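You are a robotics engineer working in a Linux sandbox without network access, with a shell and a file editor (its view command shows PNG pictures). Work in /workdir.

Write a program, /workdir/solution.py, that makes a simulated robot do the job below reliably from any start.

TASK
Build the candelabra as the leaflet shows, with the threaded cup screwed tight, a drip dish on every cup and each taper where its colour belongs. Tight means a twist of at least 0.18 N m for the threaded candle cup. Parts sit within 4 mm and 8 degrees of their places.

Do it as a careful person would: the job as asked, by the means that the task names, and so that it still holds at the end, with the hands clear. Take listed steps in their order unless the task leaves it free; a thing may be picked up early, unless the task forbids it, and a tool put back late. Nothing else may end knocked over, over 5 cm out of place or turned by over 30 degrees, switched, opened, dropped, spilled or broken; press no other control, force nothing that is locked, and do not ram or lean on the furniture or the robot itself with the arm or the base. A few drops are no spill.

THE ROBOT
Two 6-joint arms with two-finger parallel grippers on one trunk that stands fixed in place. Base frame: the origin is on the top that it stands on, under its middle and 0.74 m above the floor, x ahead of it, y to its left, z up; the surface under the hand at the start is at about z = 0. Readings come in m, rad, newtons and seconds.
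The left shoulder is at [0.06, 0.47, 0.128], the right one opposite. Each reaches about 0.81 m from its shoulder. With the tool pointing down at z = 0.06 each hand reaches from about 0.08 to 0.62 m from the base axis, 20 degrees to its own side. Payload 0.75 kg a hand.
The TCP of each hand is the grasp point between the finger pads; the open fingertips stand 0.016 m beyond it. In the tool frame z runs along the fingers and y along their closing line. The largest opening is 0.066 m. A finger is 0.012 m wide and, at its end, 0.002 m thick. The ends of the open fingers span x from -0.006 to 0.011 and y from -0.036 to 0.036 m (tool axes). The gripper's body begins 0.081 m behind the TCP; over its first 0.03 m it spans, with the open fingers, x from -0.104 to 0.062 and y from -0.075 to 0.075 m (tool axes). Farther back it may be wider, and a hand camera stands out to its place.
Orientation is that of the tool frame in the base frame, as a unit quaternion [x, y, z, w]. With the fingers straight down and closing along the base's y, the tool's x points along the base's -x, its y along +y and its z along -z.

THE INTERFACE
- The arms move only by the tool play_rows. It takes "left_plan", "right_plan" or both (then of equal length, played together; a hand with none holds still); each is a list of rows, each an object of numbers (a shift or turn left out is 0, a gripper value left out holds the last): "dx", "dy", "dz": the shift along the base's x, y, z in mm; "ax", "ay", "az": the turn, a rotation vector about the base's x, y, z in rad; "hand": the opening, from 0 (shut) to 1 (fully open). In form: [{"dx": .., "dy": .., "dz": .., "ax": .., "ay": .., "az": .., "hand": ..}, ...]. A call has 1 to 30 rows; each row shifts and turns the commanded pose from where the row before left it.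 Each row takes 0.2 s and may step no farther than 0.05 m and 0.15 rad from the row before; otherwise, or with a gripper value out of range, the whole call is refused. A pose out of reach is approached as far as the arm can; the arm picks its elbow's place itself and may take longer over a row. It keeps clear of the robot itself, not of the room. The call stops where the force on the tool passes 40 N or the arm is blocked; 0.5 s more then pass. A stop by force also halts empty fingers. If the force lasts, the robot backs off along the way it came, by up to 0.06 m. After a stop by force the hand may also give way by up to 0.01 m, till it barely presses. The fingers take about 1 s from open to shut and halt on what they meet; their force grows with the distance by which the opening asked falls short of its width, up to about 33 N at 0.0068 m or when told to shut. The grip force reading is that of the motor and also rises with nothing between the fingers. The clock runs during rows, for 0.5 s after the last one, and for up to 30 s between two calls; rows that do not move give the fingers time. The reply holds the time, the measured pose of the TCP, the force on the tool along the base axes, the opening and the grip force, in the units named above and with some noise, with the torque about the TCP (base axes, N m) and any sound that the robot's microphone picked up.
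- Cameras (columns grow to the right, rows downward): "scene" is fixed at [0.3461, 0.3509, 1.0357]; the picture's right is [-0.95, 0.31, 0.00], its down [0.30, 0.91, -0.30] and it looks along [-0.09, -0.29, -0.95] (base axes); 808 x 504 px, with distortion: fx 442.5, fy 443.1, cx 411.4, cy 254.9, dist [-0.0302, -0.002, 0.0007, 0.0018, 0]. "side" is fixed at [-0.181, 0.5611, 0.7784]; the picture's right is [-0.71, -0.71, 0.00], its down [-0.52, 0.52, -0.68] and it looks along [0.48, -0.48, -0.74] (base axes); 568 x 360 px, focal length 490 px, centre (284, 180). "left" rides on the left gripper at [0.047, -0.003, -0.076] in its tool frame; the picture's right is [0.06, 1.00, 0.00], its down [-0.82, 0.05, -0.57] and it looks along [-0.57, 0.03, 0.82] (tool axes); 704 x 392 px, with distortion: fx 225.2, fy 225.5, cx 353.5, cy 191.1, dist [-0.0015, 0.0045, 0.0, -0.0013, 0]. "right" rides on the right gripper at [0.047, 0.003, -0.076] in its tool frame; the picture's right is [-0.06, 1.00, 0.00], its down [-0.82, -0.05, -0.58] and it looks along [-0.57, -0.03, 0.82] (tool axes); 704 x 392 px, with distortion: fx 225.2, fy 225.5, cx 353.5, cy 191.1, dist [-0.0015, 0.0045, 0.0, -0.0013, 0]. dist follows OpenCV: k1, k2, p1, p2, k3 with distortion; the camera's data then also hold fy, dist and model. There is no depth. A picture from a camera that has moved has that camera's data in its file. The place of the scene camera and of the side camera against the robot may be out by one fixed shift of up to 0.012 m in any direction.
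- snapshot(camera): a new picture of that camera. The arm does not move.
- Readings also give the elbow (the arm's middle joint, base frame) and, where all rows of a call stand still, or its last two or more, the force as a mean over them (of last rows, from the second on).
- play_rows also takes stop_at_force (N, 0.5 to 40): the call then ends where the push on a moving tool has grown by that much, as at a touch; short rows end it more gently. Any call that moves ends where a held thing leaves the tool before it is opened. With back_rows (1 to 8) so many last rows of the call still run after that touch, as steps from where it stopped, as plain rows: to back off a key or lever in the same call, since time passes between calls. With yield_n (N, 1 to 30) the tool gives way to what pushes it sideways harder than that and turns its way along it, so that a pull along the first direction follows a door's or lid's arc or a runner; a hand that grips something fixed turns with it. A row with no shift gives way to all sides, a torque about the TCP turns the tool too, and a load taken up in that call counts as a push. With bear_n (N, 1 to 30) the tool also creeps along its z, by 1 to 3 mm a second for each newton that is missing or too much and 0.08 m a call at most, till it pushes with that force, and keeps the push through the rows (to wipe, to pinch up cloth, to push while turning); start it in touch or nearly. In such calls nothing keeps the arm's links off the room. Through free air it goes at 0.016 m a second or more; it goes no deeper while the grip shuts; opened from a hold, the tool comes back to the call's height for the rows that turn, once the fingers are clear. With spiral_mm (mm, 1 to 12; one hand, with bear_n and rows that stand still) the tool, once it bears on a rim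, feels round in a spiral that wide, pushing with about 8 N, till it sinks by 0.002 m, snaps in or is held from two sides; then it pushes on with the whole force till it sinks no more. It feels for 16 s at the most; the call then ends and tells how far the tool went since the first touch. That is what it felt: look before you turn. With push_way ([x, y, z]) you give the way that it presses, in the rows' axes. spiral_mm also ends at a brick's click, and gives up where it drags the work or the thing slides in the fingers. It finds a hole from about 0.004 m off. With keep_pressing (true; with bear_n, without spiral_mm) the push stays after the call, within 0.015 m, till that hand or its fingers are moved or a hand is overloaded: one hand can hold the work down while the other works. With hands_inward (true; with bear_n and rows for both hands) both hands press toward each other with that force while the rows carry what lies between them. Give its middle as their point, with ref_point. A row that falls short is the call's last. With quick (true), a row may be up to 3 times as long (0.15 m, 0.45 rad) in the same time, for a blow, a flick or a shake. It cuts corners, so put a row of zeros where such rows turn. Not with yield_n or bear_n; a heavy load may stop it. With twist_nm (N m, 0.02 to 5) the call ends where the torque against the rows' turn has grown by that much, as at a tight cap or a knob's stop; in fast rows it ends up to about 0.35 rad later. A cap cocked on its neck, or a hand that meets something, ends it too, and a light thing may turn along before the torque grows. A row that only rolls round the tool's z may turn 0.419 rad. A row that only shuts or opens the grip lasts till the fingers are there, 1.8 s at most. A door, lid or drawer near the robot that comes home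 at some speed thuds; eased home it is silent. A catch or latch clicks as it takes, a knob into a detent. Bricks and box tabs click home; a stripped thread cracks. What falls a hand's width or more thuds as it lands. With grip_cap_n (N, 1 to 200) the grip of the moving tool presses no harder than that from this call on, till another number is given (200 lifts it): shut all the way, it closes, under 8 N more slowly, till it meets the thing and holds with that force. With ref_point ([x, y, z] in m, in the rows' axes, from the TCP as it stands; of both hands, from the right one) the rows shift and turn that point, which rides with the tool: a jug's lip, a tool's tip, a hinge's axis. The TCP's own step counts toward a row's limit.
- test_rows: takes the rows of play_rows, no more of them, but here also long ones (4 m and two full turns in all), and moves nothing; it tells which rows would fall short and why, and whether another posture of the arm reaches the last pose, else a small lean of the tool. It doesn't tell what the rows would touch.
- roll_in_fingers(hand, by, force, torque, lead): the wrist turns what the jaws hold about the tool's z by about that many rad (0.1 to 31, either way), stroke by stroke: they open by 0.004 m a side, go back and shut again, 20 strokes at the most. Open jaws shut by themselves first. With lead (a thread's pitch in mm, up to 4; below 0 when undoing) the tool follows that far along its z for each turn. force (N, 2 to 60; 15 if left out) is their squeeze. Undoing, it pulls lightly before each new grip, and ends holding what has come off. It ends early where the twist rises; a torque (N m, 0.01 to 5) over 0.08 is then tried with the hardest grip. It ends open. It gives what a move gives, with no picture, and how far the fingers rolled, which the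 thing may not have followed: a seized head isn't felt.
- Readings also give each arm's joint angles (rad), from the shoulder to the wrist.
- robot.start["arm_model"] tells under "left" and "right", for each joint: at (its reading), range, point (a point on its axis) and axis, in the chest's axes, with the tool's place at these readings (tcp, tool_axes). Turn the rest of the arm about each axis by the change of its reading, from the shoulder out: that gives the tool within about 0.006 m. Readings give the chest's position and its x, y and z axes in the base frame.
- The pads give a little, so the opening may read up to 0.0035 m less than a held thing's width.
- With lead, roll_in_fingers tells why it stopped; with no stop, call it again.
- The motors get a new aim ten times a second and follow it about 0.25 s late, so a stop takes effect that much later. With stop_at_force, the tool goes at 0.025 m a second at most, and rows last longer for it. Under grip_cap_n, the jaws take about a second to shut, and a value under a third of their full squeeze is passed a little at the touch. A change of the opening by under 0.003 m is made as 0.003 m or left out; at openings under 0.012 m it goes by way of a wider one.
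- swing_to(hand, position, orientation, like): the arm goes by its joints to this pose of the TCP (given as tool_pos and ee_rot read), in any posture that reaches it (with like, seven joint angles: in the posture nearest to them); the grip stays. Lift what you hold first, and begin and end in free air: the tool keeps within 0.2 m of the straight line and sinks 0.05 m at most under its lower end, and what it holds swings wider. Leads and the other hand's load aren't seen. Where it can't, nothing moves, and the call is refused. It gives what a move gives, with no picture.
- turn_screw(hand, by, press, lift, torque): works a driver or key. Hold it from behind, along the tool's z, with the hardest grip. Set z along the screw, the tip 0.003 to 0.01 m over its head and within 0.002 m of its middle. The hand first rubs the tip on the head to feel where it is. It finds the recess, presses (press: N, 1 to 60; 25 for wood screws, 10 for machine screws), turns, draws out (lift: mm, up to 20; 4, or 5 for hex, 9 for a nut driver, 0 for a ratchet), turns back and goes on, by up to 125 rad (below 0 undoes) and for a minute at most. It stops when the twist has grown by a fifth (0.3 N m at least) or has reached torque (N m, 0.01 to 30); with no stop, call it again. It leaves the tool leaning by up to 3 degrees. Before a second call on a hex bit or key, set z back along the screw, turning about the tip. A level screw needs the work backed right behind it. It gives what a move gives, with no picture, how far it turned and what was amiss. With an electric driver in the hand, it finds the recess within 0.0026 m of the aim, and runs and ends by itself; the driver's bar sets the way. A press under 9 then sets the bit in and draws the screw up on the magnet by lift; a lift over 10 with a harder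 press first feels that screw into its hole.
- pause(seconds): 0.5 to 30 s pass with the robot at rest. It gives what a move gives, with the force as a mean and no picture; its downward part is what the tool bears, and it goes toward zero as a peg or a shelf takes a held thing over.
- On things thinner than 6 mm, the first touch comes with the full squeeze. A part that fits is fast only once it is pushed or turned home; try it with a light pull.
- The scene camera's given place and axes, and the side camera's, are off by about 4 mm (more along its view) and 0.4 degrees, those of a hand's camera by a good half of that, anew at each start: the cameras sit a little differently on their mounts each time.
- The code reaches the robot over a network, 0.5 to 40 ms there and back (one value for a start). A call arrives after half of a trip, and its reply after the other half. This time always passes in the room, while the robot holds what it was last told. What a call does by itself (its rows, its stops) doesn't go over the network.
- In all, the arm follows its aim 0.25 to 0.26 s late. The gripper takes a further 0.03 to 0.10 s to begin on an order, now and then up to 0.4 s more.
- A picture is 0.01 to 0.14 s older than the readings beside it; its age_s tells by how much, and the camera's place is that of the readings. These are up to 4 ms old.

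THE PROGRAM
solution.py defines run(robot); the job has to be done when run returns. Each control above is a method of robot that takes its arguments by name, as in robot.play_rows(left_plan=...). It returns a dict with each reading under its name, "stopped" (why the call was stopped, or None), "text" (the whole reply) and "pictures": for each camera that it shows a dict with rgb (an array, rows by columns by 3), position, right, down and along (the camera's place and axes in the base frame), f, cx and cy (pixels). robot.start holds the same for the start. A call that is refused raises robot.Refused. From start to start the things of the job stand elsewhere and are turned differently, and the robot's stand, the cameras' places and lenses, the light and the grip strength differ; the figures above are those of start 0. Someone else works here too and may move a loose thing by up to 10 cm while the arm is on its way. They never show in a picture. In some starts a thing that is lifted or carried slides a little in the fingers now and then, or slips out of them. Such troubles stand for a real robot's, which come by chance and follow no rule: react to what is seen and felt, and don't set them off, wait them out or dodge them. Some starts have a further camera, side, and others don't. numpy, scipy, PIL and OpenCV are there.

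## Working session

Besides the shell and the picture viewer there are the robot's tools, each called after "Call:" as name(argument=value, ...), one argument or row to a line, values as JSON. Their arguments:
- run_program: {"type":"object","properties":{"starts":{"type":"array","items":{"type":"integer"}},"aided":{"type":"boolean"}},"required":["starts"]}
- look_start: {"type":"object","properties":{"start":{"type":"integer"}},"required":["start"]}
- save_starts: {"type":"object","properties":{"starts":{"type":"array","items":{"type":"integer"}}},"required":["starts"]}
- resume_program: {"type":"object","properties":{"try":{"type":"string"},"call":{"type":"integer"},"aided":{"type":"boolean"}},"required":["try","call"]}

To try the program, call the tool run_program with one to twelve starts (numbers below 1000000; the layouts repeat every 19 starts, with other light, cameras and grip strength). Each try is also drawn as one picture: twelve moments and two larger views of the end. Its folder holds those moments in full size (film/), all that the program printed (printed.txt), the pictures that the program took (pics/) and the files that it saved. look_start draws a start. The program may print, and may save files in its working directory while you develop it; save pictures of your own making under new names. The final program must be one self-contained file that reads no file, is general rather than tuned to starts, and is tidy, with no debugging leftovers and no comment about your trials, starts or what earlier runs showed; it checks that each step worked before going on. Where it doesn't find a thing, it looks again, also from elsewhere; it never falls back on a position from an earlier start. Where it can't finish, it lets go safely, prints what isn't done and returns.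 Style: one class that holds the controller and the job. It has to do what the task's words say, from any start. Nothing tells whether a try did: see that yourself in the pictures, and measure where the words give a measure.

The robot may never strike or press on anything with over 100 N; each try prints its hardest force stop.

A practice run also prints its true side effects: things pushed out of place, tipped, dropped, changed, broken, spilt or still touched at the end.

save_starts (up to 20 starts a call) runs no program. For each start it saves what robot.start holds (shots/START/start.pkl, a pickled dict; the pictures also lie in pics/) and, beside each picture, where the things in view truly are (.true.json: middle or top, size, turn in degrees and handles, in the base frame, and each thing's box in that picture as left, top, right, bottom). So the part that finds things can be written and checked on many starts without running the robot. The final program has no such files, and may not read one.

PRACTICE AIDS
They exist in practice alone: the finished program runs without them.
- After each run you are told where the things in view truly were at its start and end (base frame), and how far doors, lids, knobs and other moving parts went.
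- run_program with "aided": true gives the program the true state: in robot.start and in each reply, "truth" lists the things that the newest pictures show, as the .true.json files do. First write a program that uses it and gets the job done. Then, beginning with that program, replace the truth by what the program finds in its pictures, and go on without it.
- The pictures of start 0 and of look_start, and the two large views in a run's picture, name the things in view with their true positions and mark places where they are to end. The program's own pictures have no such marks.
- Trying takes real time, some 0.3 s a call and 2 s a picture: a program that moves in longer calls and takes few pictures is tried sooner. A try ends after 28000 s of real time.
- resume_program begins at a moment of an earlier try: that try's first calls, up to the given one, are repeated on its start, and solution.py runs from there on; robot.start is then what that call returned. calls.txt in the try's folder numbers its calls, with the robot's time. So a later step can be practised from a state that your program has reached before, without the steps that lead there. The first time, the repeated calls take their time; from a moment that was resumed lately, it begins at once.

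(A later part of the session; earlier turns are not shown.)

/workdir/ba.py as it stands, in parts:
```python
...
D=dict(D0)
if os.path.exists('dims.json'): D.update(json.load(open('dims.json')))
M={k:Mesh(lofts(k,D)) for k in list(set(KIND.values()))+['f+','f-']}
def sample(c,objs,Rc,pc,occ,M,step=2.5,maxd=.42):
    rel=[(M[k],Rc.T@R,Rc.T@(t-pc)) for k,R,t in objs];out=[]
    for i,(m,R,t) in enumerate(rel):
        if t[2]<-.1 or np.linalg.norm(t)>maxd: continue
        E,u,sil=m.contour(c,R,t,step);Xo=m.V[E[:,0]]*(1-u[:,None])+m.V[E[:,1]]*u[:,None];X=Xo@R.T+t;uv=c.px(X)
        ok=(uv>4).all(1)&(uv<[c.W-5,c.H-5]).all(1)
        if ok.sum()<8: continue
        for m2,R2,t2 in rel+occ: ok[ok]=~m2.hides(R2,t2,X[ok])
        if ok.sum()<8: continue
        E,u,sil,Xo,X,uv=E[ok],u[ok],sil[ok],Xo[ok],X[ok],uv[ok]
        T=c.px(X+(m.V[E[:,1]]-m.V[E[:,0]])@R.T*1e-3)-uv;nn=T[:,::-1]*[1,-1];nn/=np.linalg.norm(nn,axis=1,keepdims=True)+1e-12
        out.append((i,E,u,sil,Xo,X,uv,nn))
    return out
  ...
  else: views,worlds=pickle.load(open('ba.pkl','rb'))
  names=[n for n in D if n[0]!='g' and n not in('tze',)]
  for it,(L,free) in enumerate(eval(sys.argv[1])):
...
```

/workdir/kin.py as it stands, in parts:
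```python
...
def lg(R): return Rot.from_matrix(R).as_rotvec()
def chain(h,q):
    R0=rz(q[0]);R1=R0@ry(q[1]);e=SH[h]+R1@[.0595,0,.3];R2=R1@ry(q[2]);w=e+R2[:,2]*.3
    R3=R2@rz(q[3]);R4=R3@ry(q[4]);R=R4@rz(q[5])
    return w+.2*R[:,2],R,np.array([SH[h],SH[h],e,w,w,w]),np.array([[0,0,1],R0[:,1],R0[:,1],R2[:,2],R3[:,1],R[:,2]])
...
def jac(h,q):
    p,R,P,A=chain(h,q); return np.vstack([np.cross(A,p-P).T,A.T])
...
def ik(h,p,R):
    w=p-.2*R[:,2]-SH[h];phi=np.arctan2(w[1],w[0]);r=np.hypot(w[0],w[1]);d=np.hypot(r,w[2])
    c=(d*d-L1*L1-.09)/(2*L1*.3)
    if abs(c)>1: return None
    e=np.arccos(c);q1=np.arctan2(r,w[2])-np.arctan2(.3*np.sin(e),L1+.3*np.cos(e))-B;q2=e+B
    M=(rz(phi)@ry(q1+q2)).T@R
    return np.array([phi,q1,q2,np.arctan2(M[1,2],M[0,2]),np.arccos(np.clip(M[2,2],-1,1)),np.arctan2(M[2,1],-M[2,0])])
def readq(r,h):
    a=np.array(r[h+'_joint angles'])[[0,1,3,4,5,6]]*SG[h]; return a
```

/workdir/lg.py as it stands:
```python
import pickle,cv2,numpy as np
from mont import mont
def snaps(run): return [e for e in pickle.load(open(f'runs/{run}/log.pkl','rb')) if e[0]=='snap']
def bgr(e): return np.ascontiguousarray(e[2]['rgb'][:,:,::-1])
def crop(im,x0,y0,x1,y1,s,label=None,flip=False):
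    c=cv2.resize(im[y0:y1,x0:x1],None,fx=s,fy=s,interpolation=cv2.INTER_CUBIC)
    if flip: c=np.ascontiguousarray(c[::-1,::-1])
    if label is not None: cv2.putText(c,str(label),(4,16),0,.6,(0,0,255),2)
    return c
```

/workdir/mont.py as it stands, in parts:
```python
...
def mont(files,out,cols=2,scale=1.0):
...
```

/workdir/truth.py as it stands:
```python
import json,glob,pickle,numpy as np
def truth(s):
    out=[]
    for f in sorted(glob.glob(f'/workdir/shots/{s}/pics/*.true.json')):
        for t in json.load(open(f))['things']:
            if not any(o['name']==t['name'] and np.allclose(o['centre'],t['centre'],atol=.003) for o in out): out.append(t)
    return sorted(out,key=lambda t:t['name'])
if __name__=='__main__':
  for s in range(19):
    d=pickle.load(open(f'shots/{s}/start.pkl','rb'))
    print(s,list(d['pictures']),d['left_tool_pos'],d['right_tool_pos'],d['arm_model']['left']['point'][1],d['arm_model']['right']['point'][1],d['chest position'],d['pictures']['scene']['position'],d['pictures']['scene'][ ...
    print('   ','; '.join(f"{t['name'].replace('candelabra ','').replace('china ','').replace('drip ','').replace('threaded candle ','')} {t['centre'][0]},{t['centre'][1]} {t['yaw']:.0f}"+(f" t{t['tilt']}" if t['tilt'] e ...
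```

View /workdir/v/b.png

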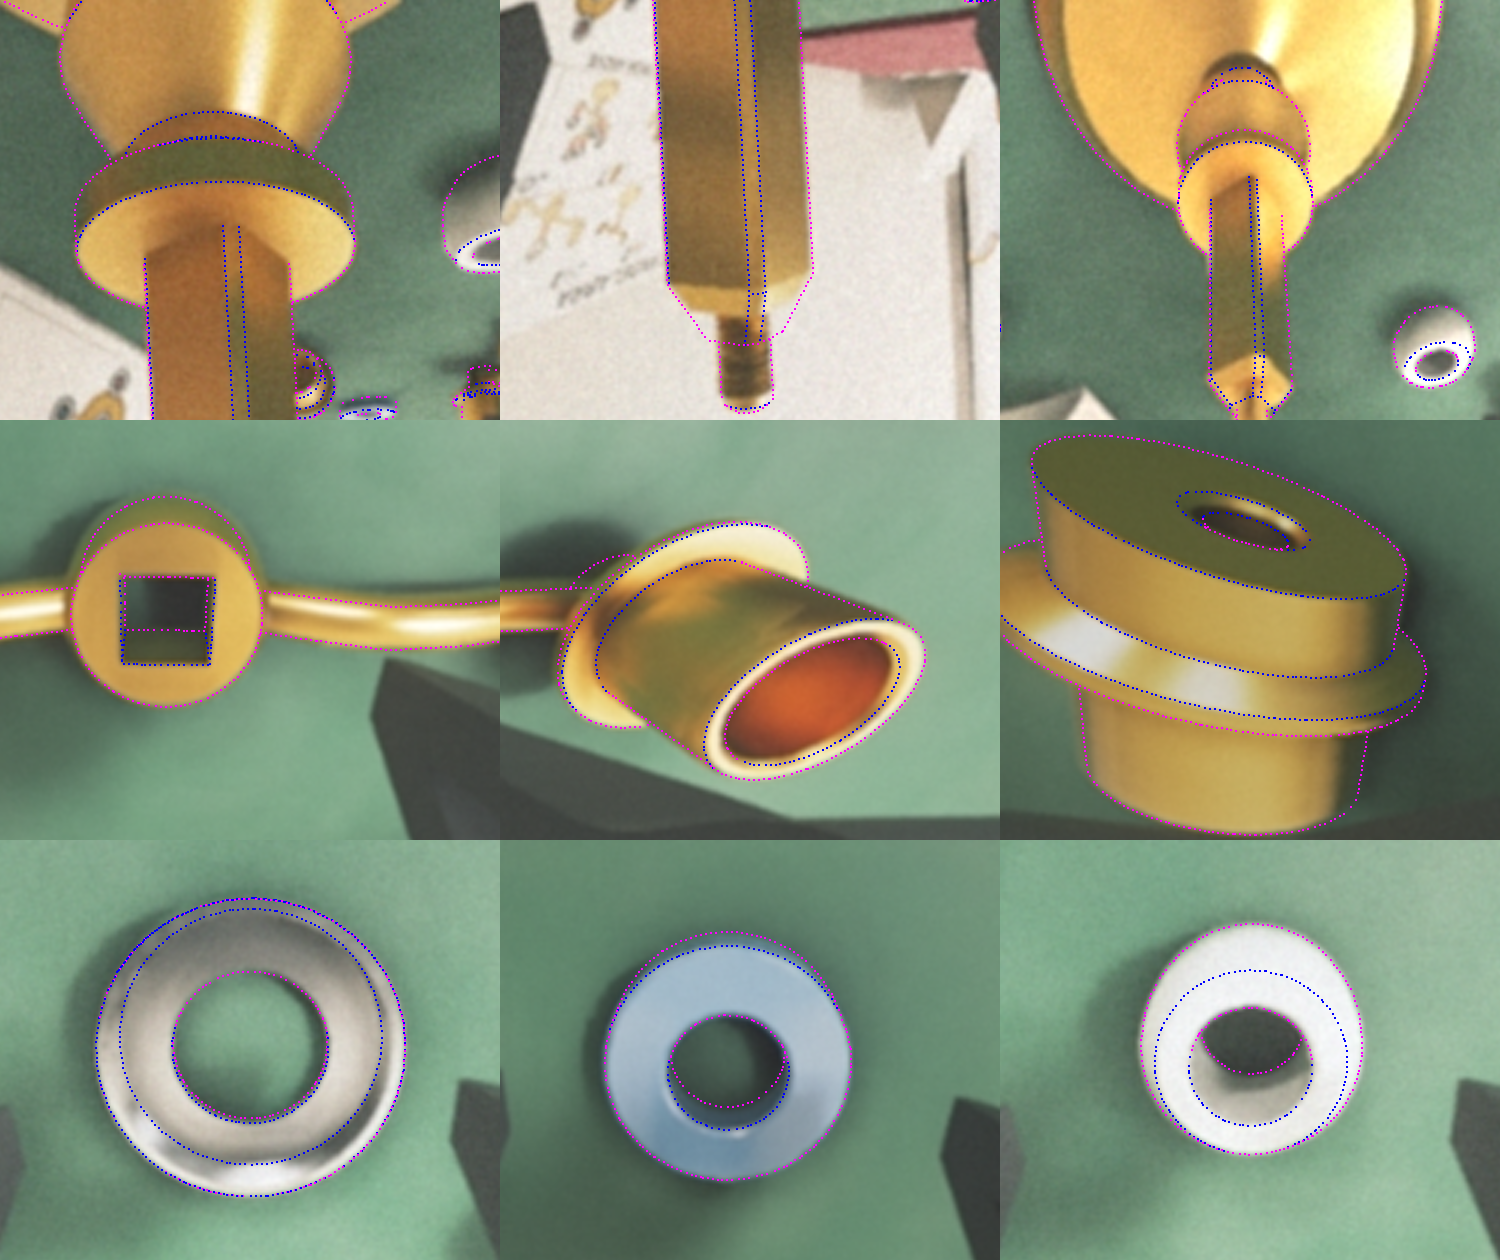

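```bash
cd /workdir && python3 - <<'E'
import json
D=json.load(open('dims.json'))
D.update(pz1=155.5,pz0=151,ph1=5.5,hr=18,dz0=2,dr=27.2,dr0=24.5,dri=25.5,drf=22,dzf=2.2,dz=10.5,fh=5,fr2=58,fh2=12)
json.dump(D,open('dims.json','w'))
s=open('ba.py').read()
s=s.replace("n not in('tze',)","n not in('tze','hr','dz0','dr0','drf','dzf','dri')")
s=s.replace("if t[2]<-.1 or","if m is M['taper'] and occ: continue\n        if t[2]<-.1 or")
open('ba.py','w').write(s)
E
python3 ba.py "[(3,1),(3,1),(3,1),(2,1),(2,1),(2,1)]" | tail -2; cat > a3.py <<'E'
from ba import *
views,worlds=pickle.load(open('ba.pkl','rb'))
f=lambda v:' '.join('%6.1f'%x for x in v)
for s,h in((2,'left'),(2,'right'),(0,'left')):
  print(s,h)
  for v in views:
    if (v['s'],v['h'])!=(s,h): continue
    Rm,pm=v['mount'];R=v['R']@Rm.T;p=v['p']-R@pm
    sd=np.sqrt(np.diag(np.linalg.inv(v['H']+np.eye(6)*10)))
    if sd[:3].max()>.002: continue
    q=ik(h,v['pt'],v['Rt']);qt=ik(h,p,R)
    if q is None or qt is None: continue
    print(f(q),'| dp',f((p-v['pt'])*1000),'| dR',f(np.degrees(lg(R@v['Rt'].T))),'| dq',f((qt-q)*1000),'| %.1f'%(sd[:3].max()*1000))
E
python3 a3.py
```

```text
5 0.332 58341
{'fr': 66.3, 'fh': 6.4, 'fr2': 57.6, 'fh2': 11.3, 'fnr': 10.6, 'fnz': 39.4, 'fkr': 20.0, 'fkz': 62.4, 'fn2r': 12.4, 'fn2z': 75.1, 'ffr': 19.2, 'ffz0': 82.7, 'ffz': 87.6, 'ph': 8.0, 'pc': 1.5, 'pz0': 151.4, 'ph1': 5.9, 'pz1': 155.7, 'sr': 3.7, 'hrt': 17.2, 'hz': 18.2, 'hs': 8.2, 'cr': 13.5, 'cri': 10.6, 'cfr': 19.1, 'cfz': 20.3, 'cfz0': 19.7, 'csr': 8.5, 'csz': 11.3, 'rr': 3.7, 'rz0': 11.9, 'rx1': 34.0, 'rz1': 19.6, 'rz2': 9.9, 'br': 20.3, 'bt': 16.5, 'bi': 10.6, 'cor': 21.9, 'coi': 10.8, 'coz': 9.5, 'dr': 27.4, 'dz': 8.8, 'di': 14.7, 'diz': 1.5, 'tbr': 14.9, 'tz0': 13.2, 'tz1': 17.1, 'tz2': 20.2, 'tcr': 13.6, 'tr': 10.9, 'trt':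 9.1, 'tzs': 106.1, 'tre': 1.6, 'fnz2': 41.7, 'rza': 16.0, 'rzb': 17.4, 'rzc': 13.3, 'rzd': 7.0, 'br1': 19.7, 'thr': 5.4}
2 left
  -0.4   -0.5    2.0    0.1    1.5   -1.0 | dp   -3.2    4.1   -1.0 | dR    2.0    1.8   -5.0 | dq    2.9    8.0   -4.4    8.4   31.7   93.2 | 1.4
  -0.6   -0.5    2.0    0.1    1.5   -1.1 | dp   -1.2    5.1   -1.1 | dR    1.8    2.0   -4.7 | dq   13.6   12.9   -6.7    3.1   30.2   99.7 | 1.1
  -0.9   -0.3    2.0    0.1    1.0    0.1 | dp    2.7    7.7   -4.7 | dR    3.8   -0.2   -3.9 | dq   19.5   11.0   -6.6   -4.3   36.6  104.8 | 0.9
  -0.7   -0.8    2.2    0.0    1.3   -1.5 | dp    2.9    3.1   -3.4 | dR    3.7    0.8   -4.8 | dq   29.8   33.3  -16.8  -10.5   33.5  124.3 | 1.4
  -0.6   -0.8    2.2   -0.0    1.3   -1.4 | dp    2.1    3.2   -3.3 | dR    3.3    0.9   -4.6 | dq   26.8   32.0  -16.7   -9.5   35.6  114.5 | 1.4
  -0.6    0.1    1.5   -0.0    1.6    1.0 | dp   -0.5    4.0   -0.5 | dR    1.7    1.5   -4.7 | dq    3.0   17.6  -21.1   10.2   42.0   86.3 | 0.8
  -0.9   -0.7    2.1   -0.0    1.6    1.0 | dp    4.2    5.1   -1.0 | dR    2.5    1.0   -4.7 | dq   29.1   29.3  -15.4    6.6   35.2  110.0 | 1.0
  -0.8   -0.7    2.2   -0.0    1.5    1.1 | dp    1.9    5.3   -1.1 | dR    2.4    1.0   -4.9 | dq   21.2   23.6  -12.2    6.3   35.8  106.2 | 0.9
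  -0.5   -0.1    1.7    0.0    1.4   -1.6 | dp   -0.1    3.0   -1.3 | dR    2.3    1.7   -5.1 | dq    3.8   23.8  -26.1    5.9   46.8   94.8 | 1.2
  -0.5   -0.4    1.9    0.1    1.1    0.6 | dp    0.3    2.6   -4.5 | dR    4.0    0.9   -3.7 | dq   -3.7   21.1  -14.4   18.8   35.8   73.0 | 1.3
  -1.1    0.6    0.6   -0.0    1.9    0.4 | dp    2.2    6.6   -1.3 | dR    2.6    0.4   -4.6 | dq    2.9   26.4  -41.4   19.1   59.9   88.8 | 0.4
  -1.1    0.6    0.7   -0.0    1.9    0.4 | dp    2.7    8.3   -1.6 | dR    2.0    0.9   -5.0 | dq    9.5   11.4  -13.0    7.8   43.6   97.9 | 0.3
  -0.5   -0.5    2.0   -0.1    1.2   -1.7 | dp   -0.9    4.4   -3.3 | dR    3.2    0.9   -4.8 | dq   10.4   20.0  -15.5    4.5   43.7   98.5 | 1.7
  -1.0    0.1    1.4   -0.1    1.6    0.8 | dp    1.6    7.4   -1.8 | dR    1.8    0.8   -4.7 | dq   12.6    8.7   -5.8    3.9   36.5   92.1 | 1.2
  -1.0    0.1    1.4   -0.1    1.6    0.8 | dp    1.6    7.0   -1.5 | dR    1.9    0.7   -5.1 | dq    9.2   12.0  -11.0    9.1   41.1   95.0 | 1.1
  -1.1   -0.1    1.7    0.3    1.3   -0.1 | dp    3.3    7.0   -3.7 | dR    4.2    0.9   -4.1 | dq   19.2   13.7  -10.7   -7.0   36.1  111.5 | 1.2
2 right
   1.1   -0.3    2.0    0.1    1.2   -2.2 | dp   -1.5    5.2    0.4 | dR    1.0   -2.0   -0.1 | dq   32.4   -6.0    8.8  -33.8  -36.0   34.3 | 0.8
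   1.1   -0.4    2.0    0.1    1.2   -2.3 | dp   -3.0    4.5    0.3 | dR    0.9   -2.1    0.3 | dq   37.8  -11.0   13.3  -35.9  -36.6   34.5 | 0.8
   1.3   -0.0    1.6    0.1    1.1   -1.1 | dp   -2.3    5.2    1.1 | dR    1.1   -1.3    0.1 | dq   18.4   -0.2    3.2  -24.4  -29.6   17.2 | 0.8
   1.1   -0.5    2.0   -0.1    1.3    0.5 | dp    0.1    7.9    1.2 | dR    0.3   -1.3    0.8 | dq   29.4   13.5   -9.8  -22.5  -16.3   18.5 | 2.0
   1.2    0.2    1.3    0.0    1.5    1.8 | dp   -1.9    5.3   -0.6 | dR    1.0   -1.6    0.1 | dq   17.8   -3.2    9.4  -22.2  -31.5   13.5 | 0.7
   1.2    0.2    1.3   -0.0    1.5    1.8 | dp   -2.2    6.4   -0.1 | dR    0.9   -1.5    0.2 | dq   19.3    1.4    2.1  -21.9  -27.4   14.4 | 0.7
   1.2    0.2    1.4    0.0    1.0   -0.0 | dp   -4.9    5.1    1.5 | dR    1.2   -1.8    0.4 | dq   22.3   -8.3   17.5  -31.8  -40.5   19.8 | 0.3
   1.2    0.3    1.3    0.0    1.0   -0.0 | dp   -5.1    5.4    1.8 | dR    1.3   -1.7    0.4 | dq   20.4   -8.3   17.7  -27.9  -41.4   18.4 | 0.2
   1.2    0.4    1.2    0.0    1.0   -0.0 | dp   -0.6    3.6    5.4 | dR    1.9   -0.2    0.0 | dq    0.6  -10.0    8.7    9.7  -31.2   -0.6 | 0.3
   1.2    0.4    1.2    0.0    1.0   -0.0 | dp   -0.4    3.2    5.3 | dR    2.1   -0.3    0.0 | dq   -0.3  -13.2   15.7   11.1  -38.7   -2.4 | 0.2
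   1.2    0.2    1.9    0.0    0.1   -0.0 | dp   -7.1    3.2    2.9 | dR    1.3   -1.5    2.1 | dq    9.2   -5.5   15.6  231.7  -38.2 -259.7 | 0.2
   1.2    0.3    1.7   -0.0    0.2    0.0 | dp   -1.1    4.5    3.1 | dR    1.5   -0.5    2.0 | dq   -7.4    4.2   -0.8  250.2  -26.9 -269.8 | 0.3
   1.2    0.3    1.8    0.1    0.1   -0.1 | dp   -5.5    3.4    3.6 | dR    2.0   -1.3    1.4 | dq    8.2   -4.5   18.9  536.3  -50.0 -551.3 | 0.1
   1.2    0.3    1.8    0.1    0.1   -0.1 | dp   -5.6    3.9    3.5 | dR    1.5   -1.4    1.4 | dq    9.7   -2.8   12.2  259.2  -41.1 -277.4 | 0.1
   1.2    0.3    1.8    0.1    0.1   -0.1 | dp   -7.5    3.9    3.7 | dR    1.7   -1.5    4.5 | dq   -7.9   -4.1   16.1 1128.3   -0.4 -1186.7 | 0.1
0 left
  -1.1    0.3    1.1   -0.0    1.8   -1.1 | dp    2.5   -3.7   -0.4 | dR   -0.3   -1.5    1.3 | dq   -8.1    4.9   -5.8   21.6  -15.0  -25.6 | 0.7
  -1.1    0.3    1.3    0.0    1.6   -1.1 | dp    0.8   -4.0   -0.4 | dR   -0.2   -1.7    0.9 | dq  -14.0    3.2   -2.9   26.2  -15.7  -29.1 | 0.3
  -1.2    0.2    1.3    0.0    1.6   -1.2 | dp    1.0   -4.0   -0.2 | dR   -0.5   -1.7    0.8 | dq  -12.8    2.1   -1.9   25.0  -17.8  -26.6 | 0.2
  -0.8   -0.5    2.1   -0.0    1.5   -0.8 | dp    2.3   -1.7   -0.4 | dR    0.5   -1.9    0.7 | dq  -26.6   -1.4    2.7   31.5  -17.2  -40.6 | 0.5
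  -0.8   -0.4    2.4    0.0    1.1   -0.8 | dp    1.7   -1.9    0.1 | dR    0.2   -1.7   -0.0 | dq  -23.3   -3.3    2.8   28.4  -16.2  -35.5 | 0.2
  -0.8   -0.3    2.5   -0.0    1.0   -0.8 | dp    1.0   -2.2   -0.0 | dR    0.1   -1.6   -0.3 | dq  -22.6   -4.3    4.2   26.4  -17.4  -33.0 | 0.1
  -0.4   -0.1    2.2   -0.0    1.0   -0.4 | dp    0.5   -0.1    0.2 | dR    1.0   -1.6   -0.3 | dq  -19.0   -9.6   10.0   31.7  -17.5  -29.6 | 0.3
  -0.5    0.2    1.8    0.0    1.1   -0.5 | dp    0.8   -1.1    0.1 | dR    0.8   -1.1   -0.1 | dq  -12.8   -2.9    4.0   24.3  -11.4  -21.4 | 0.9
  -0.1    0.2    2.0   -0.0    1.0   -0.1 | dp    0.2   -0.2   -0.4 | dR    1.2   -1.6   -0.4 | dq  -14.3  -12.3   19.6   30.0  -31.8  -24.3 | 0.4
```

```bash
cd /workdir && cat > a4.py <<'E'
from ba import *
import itertools
views,worlds=pickle.load(open('ba.pkl','rb'))
f=lambda v:' '.join('%6.1f'%x for x in v)
def skew(a): return np.array([[0,-a[2],a[1]],[a[2],0,-a[0]],[-a[1],a[0],0]])
def feats(h,q,sgn):
    p,R,P,A=chain(h,q);J=jac(h,q)
    masses=[((P[1]+P[2])/2,.8,2),((P[2]+P[3])/2,.7,3),(P[3]+.08*R[:,2],.9,6)]
    tau=np.array([sum(m*9.81*np.cross(c-P[j],[0,0,-1])@A[j] for c,m,n in masses if j<n) for j in range(6)])
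    cam=np.cross(R@[-.06,0,0],[0,0,-1.5])@A.T
    F={'off':(J,.04),'tool':(np.vstack([R,0*R]),.005),'toolR':(np.vstack([0*R,R]),.02),'base':(np.vstack([np.eye(3),np.zeros((3,3))]),.005),
       'baseR':(np.vstack([-skew(p-P[0]),np.eye(3)])[:,:2],.01),'grav':((J*tau)[:,1:5],np.array([.01,.02,.05,.05])),'play':((J*np.tanh(tau/.05))[:,3:4],.02),'cam':((J*cam)[:,5:],.1),'gain':(J*(q-[0,0,1.6,0,1.3,0]),.01),
       'sin':(np.c_[J*np.sin(q),J*np.cos(q)],.01),'lash':(J*sgn,.005),'len':(np.vstack([np.c_[P[2]-P[1],P[3]-P[2]]/.3,np.zeros((3,2))]),.002)}
    return F
data={}
for run,s in(('005_start2',2),('005_start3',3)):
    last={};sg={}
    for e in pickle.load(open(f'runs/{run}/log.pkl','rb')):
        if e[0]=='move':
            h=e[1];q=readq(e[4],h);d=q-last.get(h,q);sg[h]=np.clip(sg.get(h,0)+d/.005,-1,1);last[h]=q;data[s,e[4]['time_s']]=dict(sg)
def fit(s,h,use,show=False):
    rows=[]
    for v in views:
        if (v['s'],v['h'])!=(s,h): continue
        q=readq(v['r'],h)
        if q[4]<.4: continue
        Rm,pm=v['mount'];R=v['R']@Rm.T;p=v['p']-R@pm
        T=np.eye(6);T[:3,3:]=-skew(R@pm)
        H=T.T@v['H']@T/4;C=np.linalg.inv(H+np.eye(6))+np.diag([.0004**2]*3+[.0015**2]*3)
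        F=feats(h,q,data.get((s,v['r']['time_s']),{}).get(h,np.zeros(6)))
        rows.append((np.hstack([F[k][0]*F[k][1] for k in use]),np.r_[p-v['pt'],lg(R@v['Rt'].T)],C,q))
    n=rows[0][0].shape[1];A=np.eye(n);b=np.zeros(n);c=0;ld=0
    for J,y,C,q in rows: W=np.linalg.inv(C);A+=J.T@W@J;b+=J.T@W@y;c+=y@W@y
    x=np.linalg.solve(A,b);chi=c-x@b
    if show:
        i=0
        for k in use: m=F[k][0].shape[1];print('  ',k,f(x[i:i+m]*F[k][1]*1000));i+=m
        if show>1:
          for J,y,C,q in rows:
            if np.sqrt(np.diag(C))[:3].max()<.002: print(f(q),'|',f((y-J@x)*1000),'|',f(np.sqrt(np.diag(C))*1000))
    return chi/len(rows)/6,chi+np.linalg.slogdet(A)[1]
if __name__=='__main__':
  K=[(s,h) for s in(0,2,3) for h in('left','right')]
  for use in(['off'],['off','tool'],['off','base'],['off','tool','toolR'],['off','tool','base'],['off','tool','grav'],['off','tool','grav','base','baseR'],['off','tool','grav','lash'],['off','tool','grav','gain'],['off','tool','grav','sin'],['off','tool','grav','play','cam'],['off','tool','grav','len'],['off','tool','toolR','grav','base','baseR','sin','lash','play','cam']):
    r=np.array([fit(s,h,use) for s,h in K]);print(f(r[:,0]),'ev %.0f'%r[:,1].sum(),use)
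E
python3 a4.py
```

```text
   3.0    2.3    4.8    4.5   15.0    3.6 ev 3578 ['off']
   0.6    1.3    4.0    4.3    6.4    3.3 ev 2481 ['off', 'tool']
   0.6    1.2    2.4    3.9   13.5    3.3 ev 2955 ['off', 'base']
   0.5    1.0    3.6    4.3    6.1    3.1 ev 2422 ['off', 'tool', 'toolR']
   0.6    0.9    2.1    3.8    6.3    3.0 ev 2222 ['off', 'tool', 'base']
   0.6    1.0    3.3    4.1    6.0    3.0 ev 2395 ['off', 'tool', 'grav']
   0.3    0.7    1.7    3.4    5.7    2.7 ev 2131 ['off', 'tool', 'grav', 'base', 'baseR']
   0.6    1.0    2.3    3.8    4.0    1.6 ev 1991 ['off', 'tool', 'grav', 'lash']
   0.4    0.8    2.5    4.0    4.5    2.8 ev 2192 ['off', 'tool', 'grav', 'gain']
   0.4    0.8    2.4    3.8    4.4    2.7 ev 2146 ['off', 'tool', 'grav', 'sin']
   0.6    1.0    3.0    3.9    5.5    3.0 ev 2309 ['off', 'tool', 'grav', 'play', 'cam']
   0.6    1.0    3.0    4.0    5.7    2.9 ev 2330 ['off', 'tool', 'grav', 'len']
   0.2    0.5    0.9    2.9    2.9    1.2 ev 1801 ['off', 'tool', 'toolR', 'grav', 'base', 'baseR', 'sin', 'lash', 'play', 'cam']
```

```bash
cd /workdir && python3 -c "
from a4 import *
for s,h in [(s,h) for s in(0,2,3) for h in('left','right')]:
    print(s,h);fit(s,h,['off','tool','grav','base','lash'],2 if s==3 else 1)
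"
```

```text
0 left
   off   -7.1    0.4   -1.5   29.3  -21.3  -19.7
   tool    1.7   -1.1   -0.5
   grav   -0.1    1.3   14.9   -3.1
   base   -1.8   -0.8    0.2
   lash    0.0    0.0    0.0    0.0    0.0    0.0
0 right
   off   11.2   16.4  -15.6  -32.5   27.0   -2.8
   tool    0.2    0.5   -1.5
   grav   -0.5    0.1    2.7  -32.7
   base    3.4   -0.5   -1.4
   lash    0.0    0.0    0.0    0.0    0.0    0.0
2 left
   off   -3.0    9.7    1.8    4.8   31.6   83.3
   tool    0.9    0.5    3.1
   grav   -0.3    0.2   18.2   10.6
   base    5.0    1.5    5.4
   lash   -1.2   -1.9   -1.1   -1.0   -0.4   -3.2
2 right
   off    8.3   23.0   36.1  -13.6  -32.7    3.7
   tool    0.1    0.2   -0.9
   grav   -2.4  -10.4    7.7   -5.0
   base   -3.8   -2.4    1.0
   lash   -0.8   -0.6   -2.0   -0.0   -1.1   -0.9
3 left
   off    4.3   20.6  -19.4  -12.0   18.2   60.4
   tool   -2.8    3.1   12.3
   grav   -0.9   -1.6   37.1    8.5
   base   -3.1    0.9    0.7
   lash   -3.3   -1.7   -2.2   -1.4   -2.1   -5.6
  -0.5   -0.5    2.0    0.1    1.5   -1.1 |   -0.5   -1.2   -0.1    6.6   -0.2    0.3 |    1.7    2.0    1.6    9.1    9.4    3.3
  -0.7   -0.8    2.2    0.0    1.3   -1.5 |    1.2    0.0   -0.9    0.4    5.2    5.3 |    1.5    1.9    0.9    8.3    6.8    2.3
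  -0.6   -0.8    2.2   -0.0    1.3   -1.4 |    0.7   -0.8   -0.7   -0.6   -2.6   -1.3 |    1.3    1.6    0.9    7.3    6.1    2.2
  -0.6    0.1    1.5   -0.0    1.6    1.0 |   -0.1    2.1    1.7   -9.3   -5.3    6.9 |    1.3    1.6    1.3    7.3    6.1    2.4
  -0.9   -0.7    2.1   -0.0    1.6    1.0 |    1.7   -1.7    0.4    1.6    4.6   -4.9 |    1.1    1.5    1.3    7.2    5.3    2.2
  -0.8   -0.7    2.2   -0.0    1.5    1.1 |    0.7    0.3    0.5   -2.7    1.4   -2.1 |    1.0    1.3    1.1    6.7    4.8    2.1
  -0.5   -0.1    1.7   -0.0    1.4   -1.5 |    0.8    0.1    1.5   -1.6   -5.8   -3.5 |    1.4    1.8    1.3    8.7    5.9    2.3
  -1.1    0.6    0.7   -0.0    1.9    0.4 |   -0.4    4.0    2.5   -8.4   -9.8   20.9 |    0.6    1.1    1.0    5.0    3.0    3.1
  -1.1    0.6    0.7   -0.0    1.9    0.4 |   -0.7   -0.9   -0.7    2.7    1.3    3.1 |    0.5    0.6    0.7    2.8    2.3    2.3
  -0.4   -0.5    2.0    0.1    1.4   -1.7 |    0.8   -2.2   -0.7    4.0   -3.4   -7.9 |    1.6    1.7    1.1    8.1    7.6    2.3
  -0.5   -0.5    2.0   -0.1    1.2   -1.7 |   -1.2    0.6    0.7    2.3    2.3   -0.3 |    1.4    1.8    0.7    7.9    5.7    2.0
  -1.0    0.0    1.4   -0.1    1.6    0.8 |   -1.6   -1.9    0.8    6.4   -2.2    6.5 |    0.7    1.7    0.8    7.5    3.0    2.3
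  -1.0    0.1    1.4   -0.1    1.6    0.8 |   -2.4   -2.6   -0.9    7.0   -1.1   -4.6 |    0.7    1.5    0.7    7.2    2.9    2.2
3 right
   off    8.1   -7.0   24.4   -7.9  -15.0    6.0
   tool    0.6   -0.1    5.2
   grav    0.4   -4.0   21.5    8.4
   base   -1.1   -0.5    5.8
   lash   -3.7   -2.3   -3.1   -1.0    0.3   -3.1
   1.2    0.2    1.2    0.0    1.5    1.8 |    2.3   -1.9    0.2   -0.5    7.8    1.1 |    1.6    0.8    0.7    3.1    6.5    2.2
   1.2    0.2    1.3   -0.0    1.5    1.8 |    0.7    0.4    1.1   -1.2    6.4    3.9 |    1.6    0.8    0.7    3.1    6.4    2.2
   1.0   -0.2    1.8    0.2    1.3   -0.3 |   -0.2   -0.6    0.1    2.4   -0.9   -8.0 |    1.4    1.8    0.9    7.5    5.2    3.4
   1.1    0.1    1.6    0.0    1.0   -0.0 |   -0.1    0.7   -0.1   -0.7    2.2   -5.1 |    0.5    0.7    0.7    3.1    2.4    2.4
   1.1    0.2    1.5    0.0    0.9   -0.0 |    0.2    0.3   -0.4   -1.4    2.1   -1.1 |    0.5    0.5    0.5    2.2    2.0    1.7
   1.1    0.2    1.4    0.0    0.9   -0.0 |    0.3   -0.2   -0.1    1.0    1.8   -3.6 |    0.5    0.5    0.5    2.1    2.0    1.8
   1.1    0.6    0.7    0.0    1.7   -0.0 |   -0.7    0.8    0.1   -0.9    1.6    0.9 |    0.5    0.5    0.5    2.5    2.2    1.8
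```

```bash
cd /workdir
cat > a5.py <<'E'
from ba import *
views,worlds=pickle.load(open('ba.pkl','rb'))
# rectified scene pictures round the leaflet and rack
L=[]
for s in (2,5,8,9,12,17):
    d=pickle.load(open(f'shots/{s}/start.pkl','rb'));c=Cam(d['pictures']['scene'])
    x,y=np.meshgrid(np.arange(.95,-.12,-.0025),np.arange(.75,-.75,-.0025),indexing='ij')
    uv=c.px((np.stack([x,y,0*x],-1)-c.p)@c.R).astype(np.float32)
    im=cv2.remap(c.rgb[:,:,::-1].copy(),uv[...,0],uv[...,1],cv2.INTER_LINEAR)
    for gx in np.arange(0,.9,.1):
        for gy in np.arange(-.7,.71,.1): cv2.circle(im,(int((.75-gy)/.0025),int((.95-gx)/.0025)),1,(0,0,255),-1)
    L.append(im)
mont(L,'v/a.png',3,.85)
E
python3 a5.py
```

```text
(no output)
```

View /workdir/v/a.png

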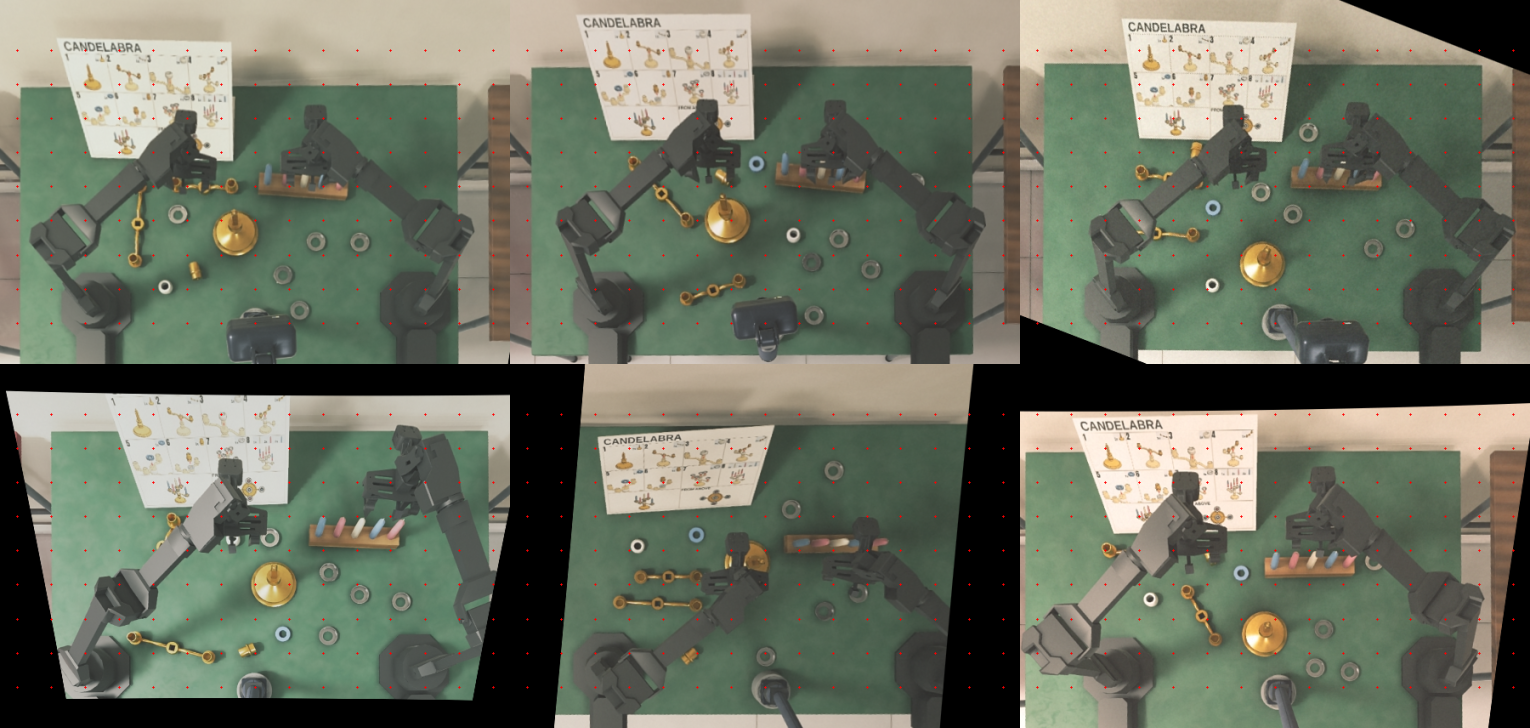

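```bash
cd /workdir && ls && cat kin.py base.py
```

```text
a1.py
a2.py
a3.py
a4.py
a5.py
ba.pkl
ba.py
base.py
dims.json
e1.py
e2.py
e3.py
fing.py
k0.py
kin.py
lg.py
models.py
mont.py
pics
runs
sh1.py
shots
solution.py
start0
truth.py
v
vis.py
import numpy as np
from scipy.spatial.transform import Rotation as Rot
DOWN=np.diag([-1.,1,-1])
SH={'left':np.array([.06,.47,.128]),'right':np.array([.06,-.47,.128])}
SG={'left':np.array([-1,1,1,-1,1,-1.]),'right':np.ones(6)}
LO=np.array([-3.054,-1.815,.035,-3.054,-1.8326,-3.054]);HI=np.array([3.054,1.2217,3.1067,3.054,2.199,3.054])
def rz(a): c,s=np.cos(a),np.sin(a); return np.array([[c,-s,0],[s,c,0],[0,0,1.]])
def ry(a): c,s=np.cos(a),np.sin(a); return np.array([[c,0,s],[0,1,0],[-s,0,c]])
def rx(a): c,s=np.cos(a),np.sin(a); return np.array([[1,0,0],[0,c,-s],[0,s,c]])
def rv(w): return Rot.from_rotvec(w).as_matrix()
def lg(R): return Rot.from_matrix(R).as_rotvec()
def chain(h,q):
    R0=rz(q[0]);R1=R0@ry(q[1]);e=SH[h]+R1@[.0595,0,.3];R2=R1@ry(q[2]);w=e+R2[:,2]*.3
    R3=R2@rz(q[3]);R4=R3@ry(q[4]);R=R4@rz(q[5])
    return w+.2*R[:,2],R,np.array([SH[h],SH[h],e,w,w,w]),np.array([[0,0,1],R0[:,1],R0[:,1],R2[:,2],R3[:,1],R[:,2]])
def fk(h,q): return chain(h,q)[:2]
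def jac(h,q):
    p,R,P,A=chain(h,q); return np.vstack([np.cross(A,p-P).T,A.T])
L1=np.hypot(.0595,.3);B=np.arctan2(.0595,.3)
def ik(h,p,R):
    w=p-.2*R[:,2]-SH[h];phi=np.arctan2(w[1],w[0]);r=np.hypot(w[0],w[1]);d=np.hypot(r,w[2])
    c=(d*d-L1*L1-.09)/(2*L1*.3)
    if abs(c)>1: return None
    e=np.arccos(c);q1=np.arctan2(r,w[2])-np.arctan2(.3*np.sin(e),L1+.3*np.cos(e))-B;q2=e+B
    M=(rz(phi)@ry(q1+q2)).T@R
    return np.array([phi,q1,q2,np.arctan2(M[1,2],M[0,2]),np.arccos(np.clip(M[2,2],-1,1)),np.arctan2(M[2,1],-M[2,0])])
def readq(r,h):
    a=np.array(r[h+'_joint angles'])[[0,1,3,4,5,6]]*SG[h]; return a
import pickle,time
class B0:
    def __init__(s,robot):
        s.robot=robot;s.r=robot.start;s.log=[];s.cmd={h:s.pose(h) for h in ('left','right')};s.truth={}
        s.see(robot.start)
    def see(s,r):
        for t in r.get('truth') or []:
            if isinstance(t,dict): s.truth[t['name']]=t
    def pose(s,h): return np.array(s.r[h+'_tool_pos']),Rot.from_quat(s.r[h+'_ee_rot']).as_matrix()
    def raw(s,h,p,R,n=None,still=0,hand=None,**kw):
        p0,R0=s.cmd[h];d=p-p0;w=lg(R@R0.T)
        n=n or int(min(30-still,max(np.ceil(np.linalg.norm(d)/.03),np.ceil(np.linalg.norm(w)/.12),1)))
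        row=dict(zip(['dx','dy','dz','ax','ay','az'],map(float,[*(d*1000/n),*(w/n)])))
        if hand is not None: row['hand']=hand
        t0=s.r['time_s']
        s.r=s.robot.play_rows(**{h+'_plan':[row]*n+[{'dx':0}]*still},**kw)
        s.cmd[h]=(p,R)
        s.log.append(('move',h,p,R,{k:v for k,v in s.r.items() if k not in('pictures','truth')},n,still))
        if s.r['stopped']: print('STOP',s.r['stopped'])
    def go(s,h,p,R,fix=1):
        p=np.array(p,float)
        q=ik(h,p,R)
        if q is None or (q<LO).any() or (q>HI).any(): print('unreachable',h,p,q); return False
        s.raw(h,p,R)
        for _ in range(fix):
            pm,Rm=s.pose(h);pc,Rc=s.cmd[h]
            s.raw(h,pc+p-pm,R@Rm.T@Rc)
        return True
    def snap(s,c):
        r=s.robot.snapshot(camera=c);s.see(r)
        s.log.append(('snap',c,r['pictures'][c],r.get('truth'),{k:v for k,v in s.r.items() if k not in('pictures','truth')}))
        return r['pictures'][c]
    def save(s): pickle.dump(s.log,open('log.pkl','wb'))
def tool(az,tilt,roll=0):
    return rz(np.radians(az))@ry(-np.radians(tilt))@DOWN@rz(np.radians(roll))
```

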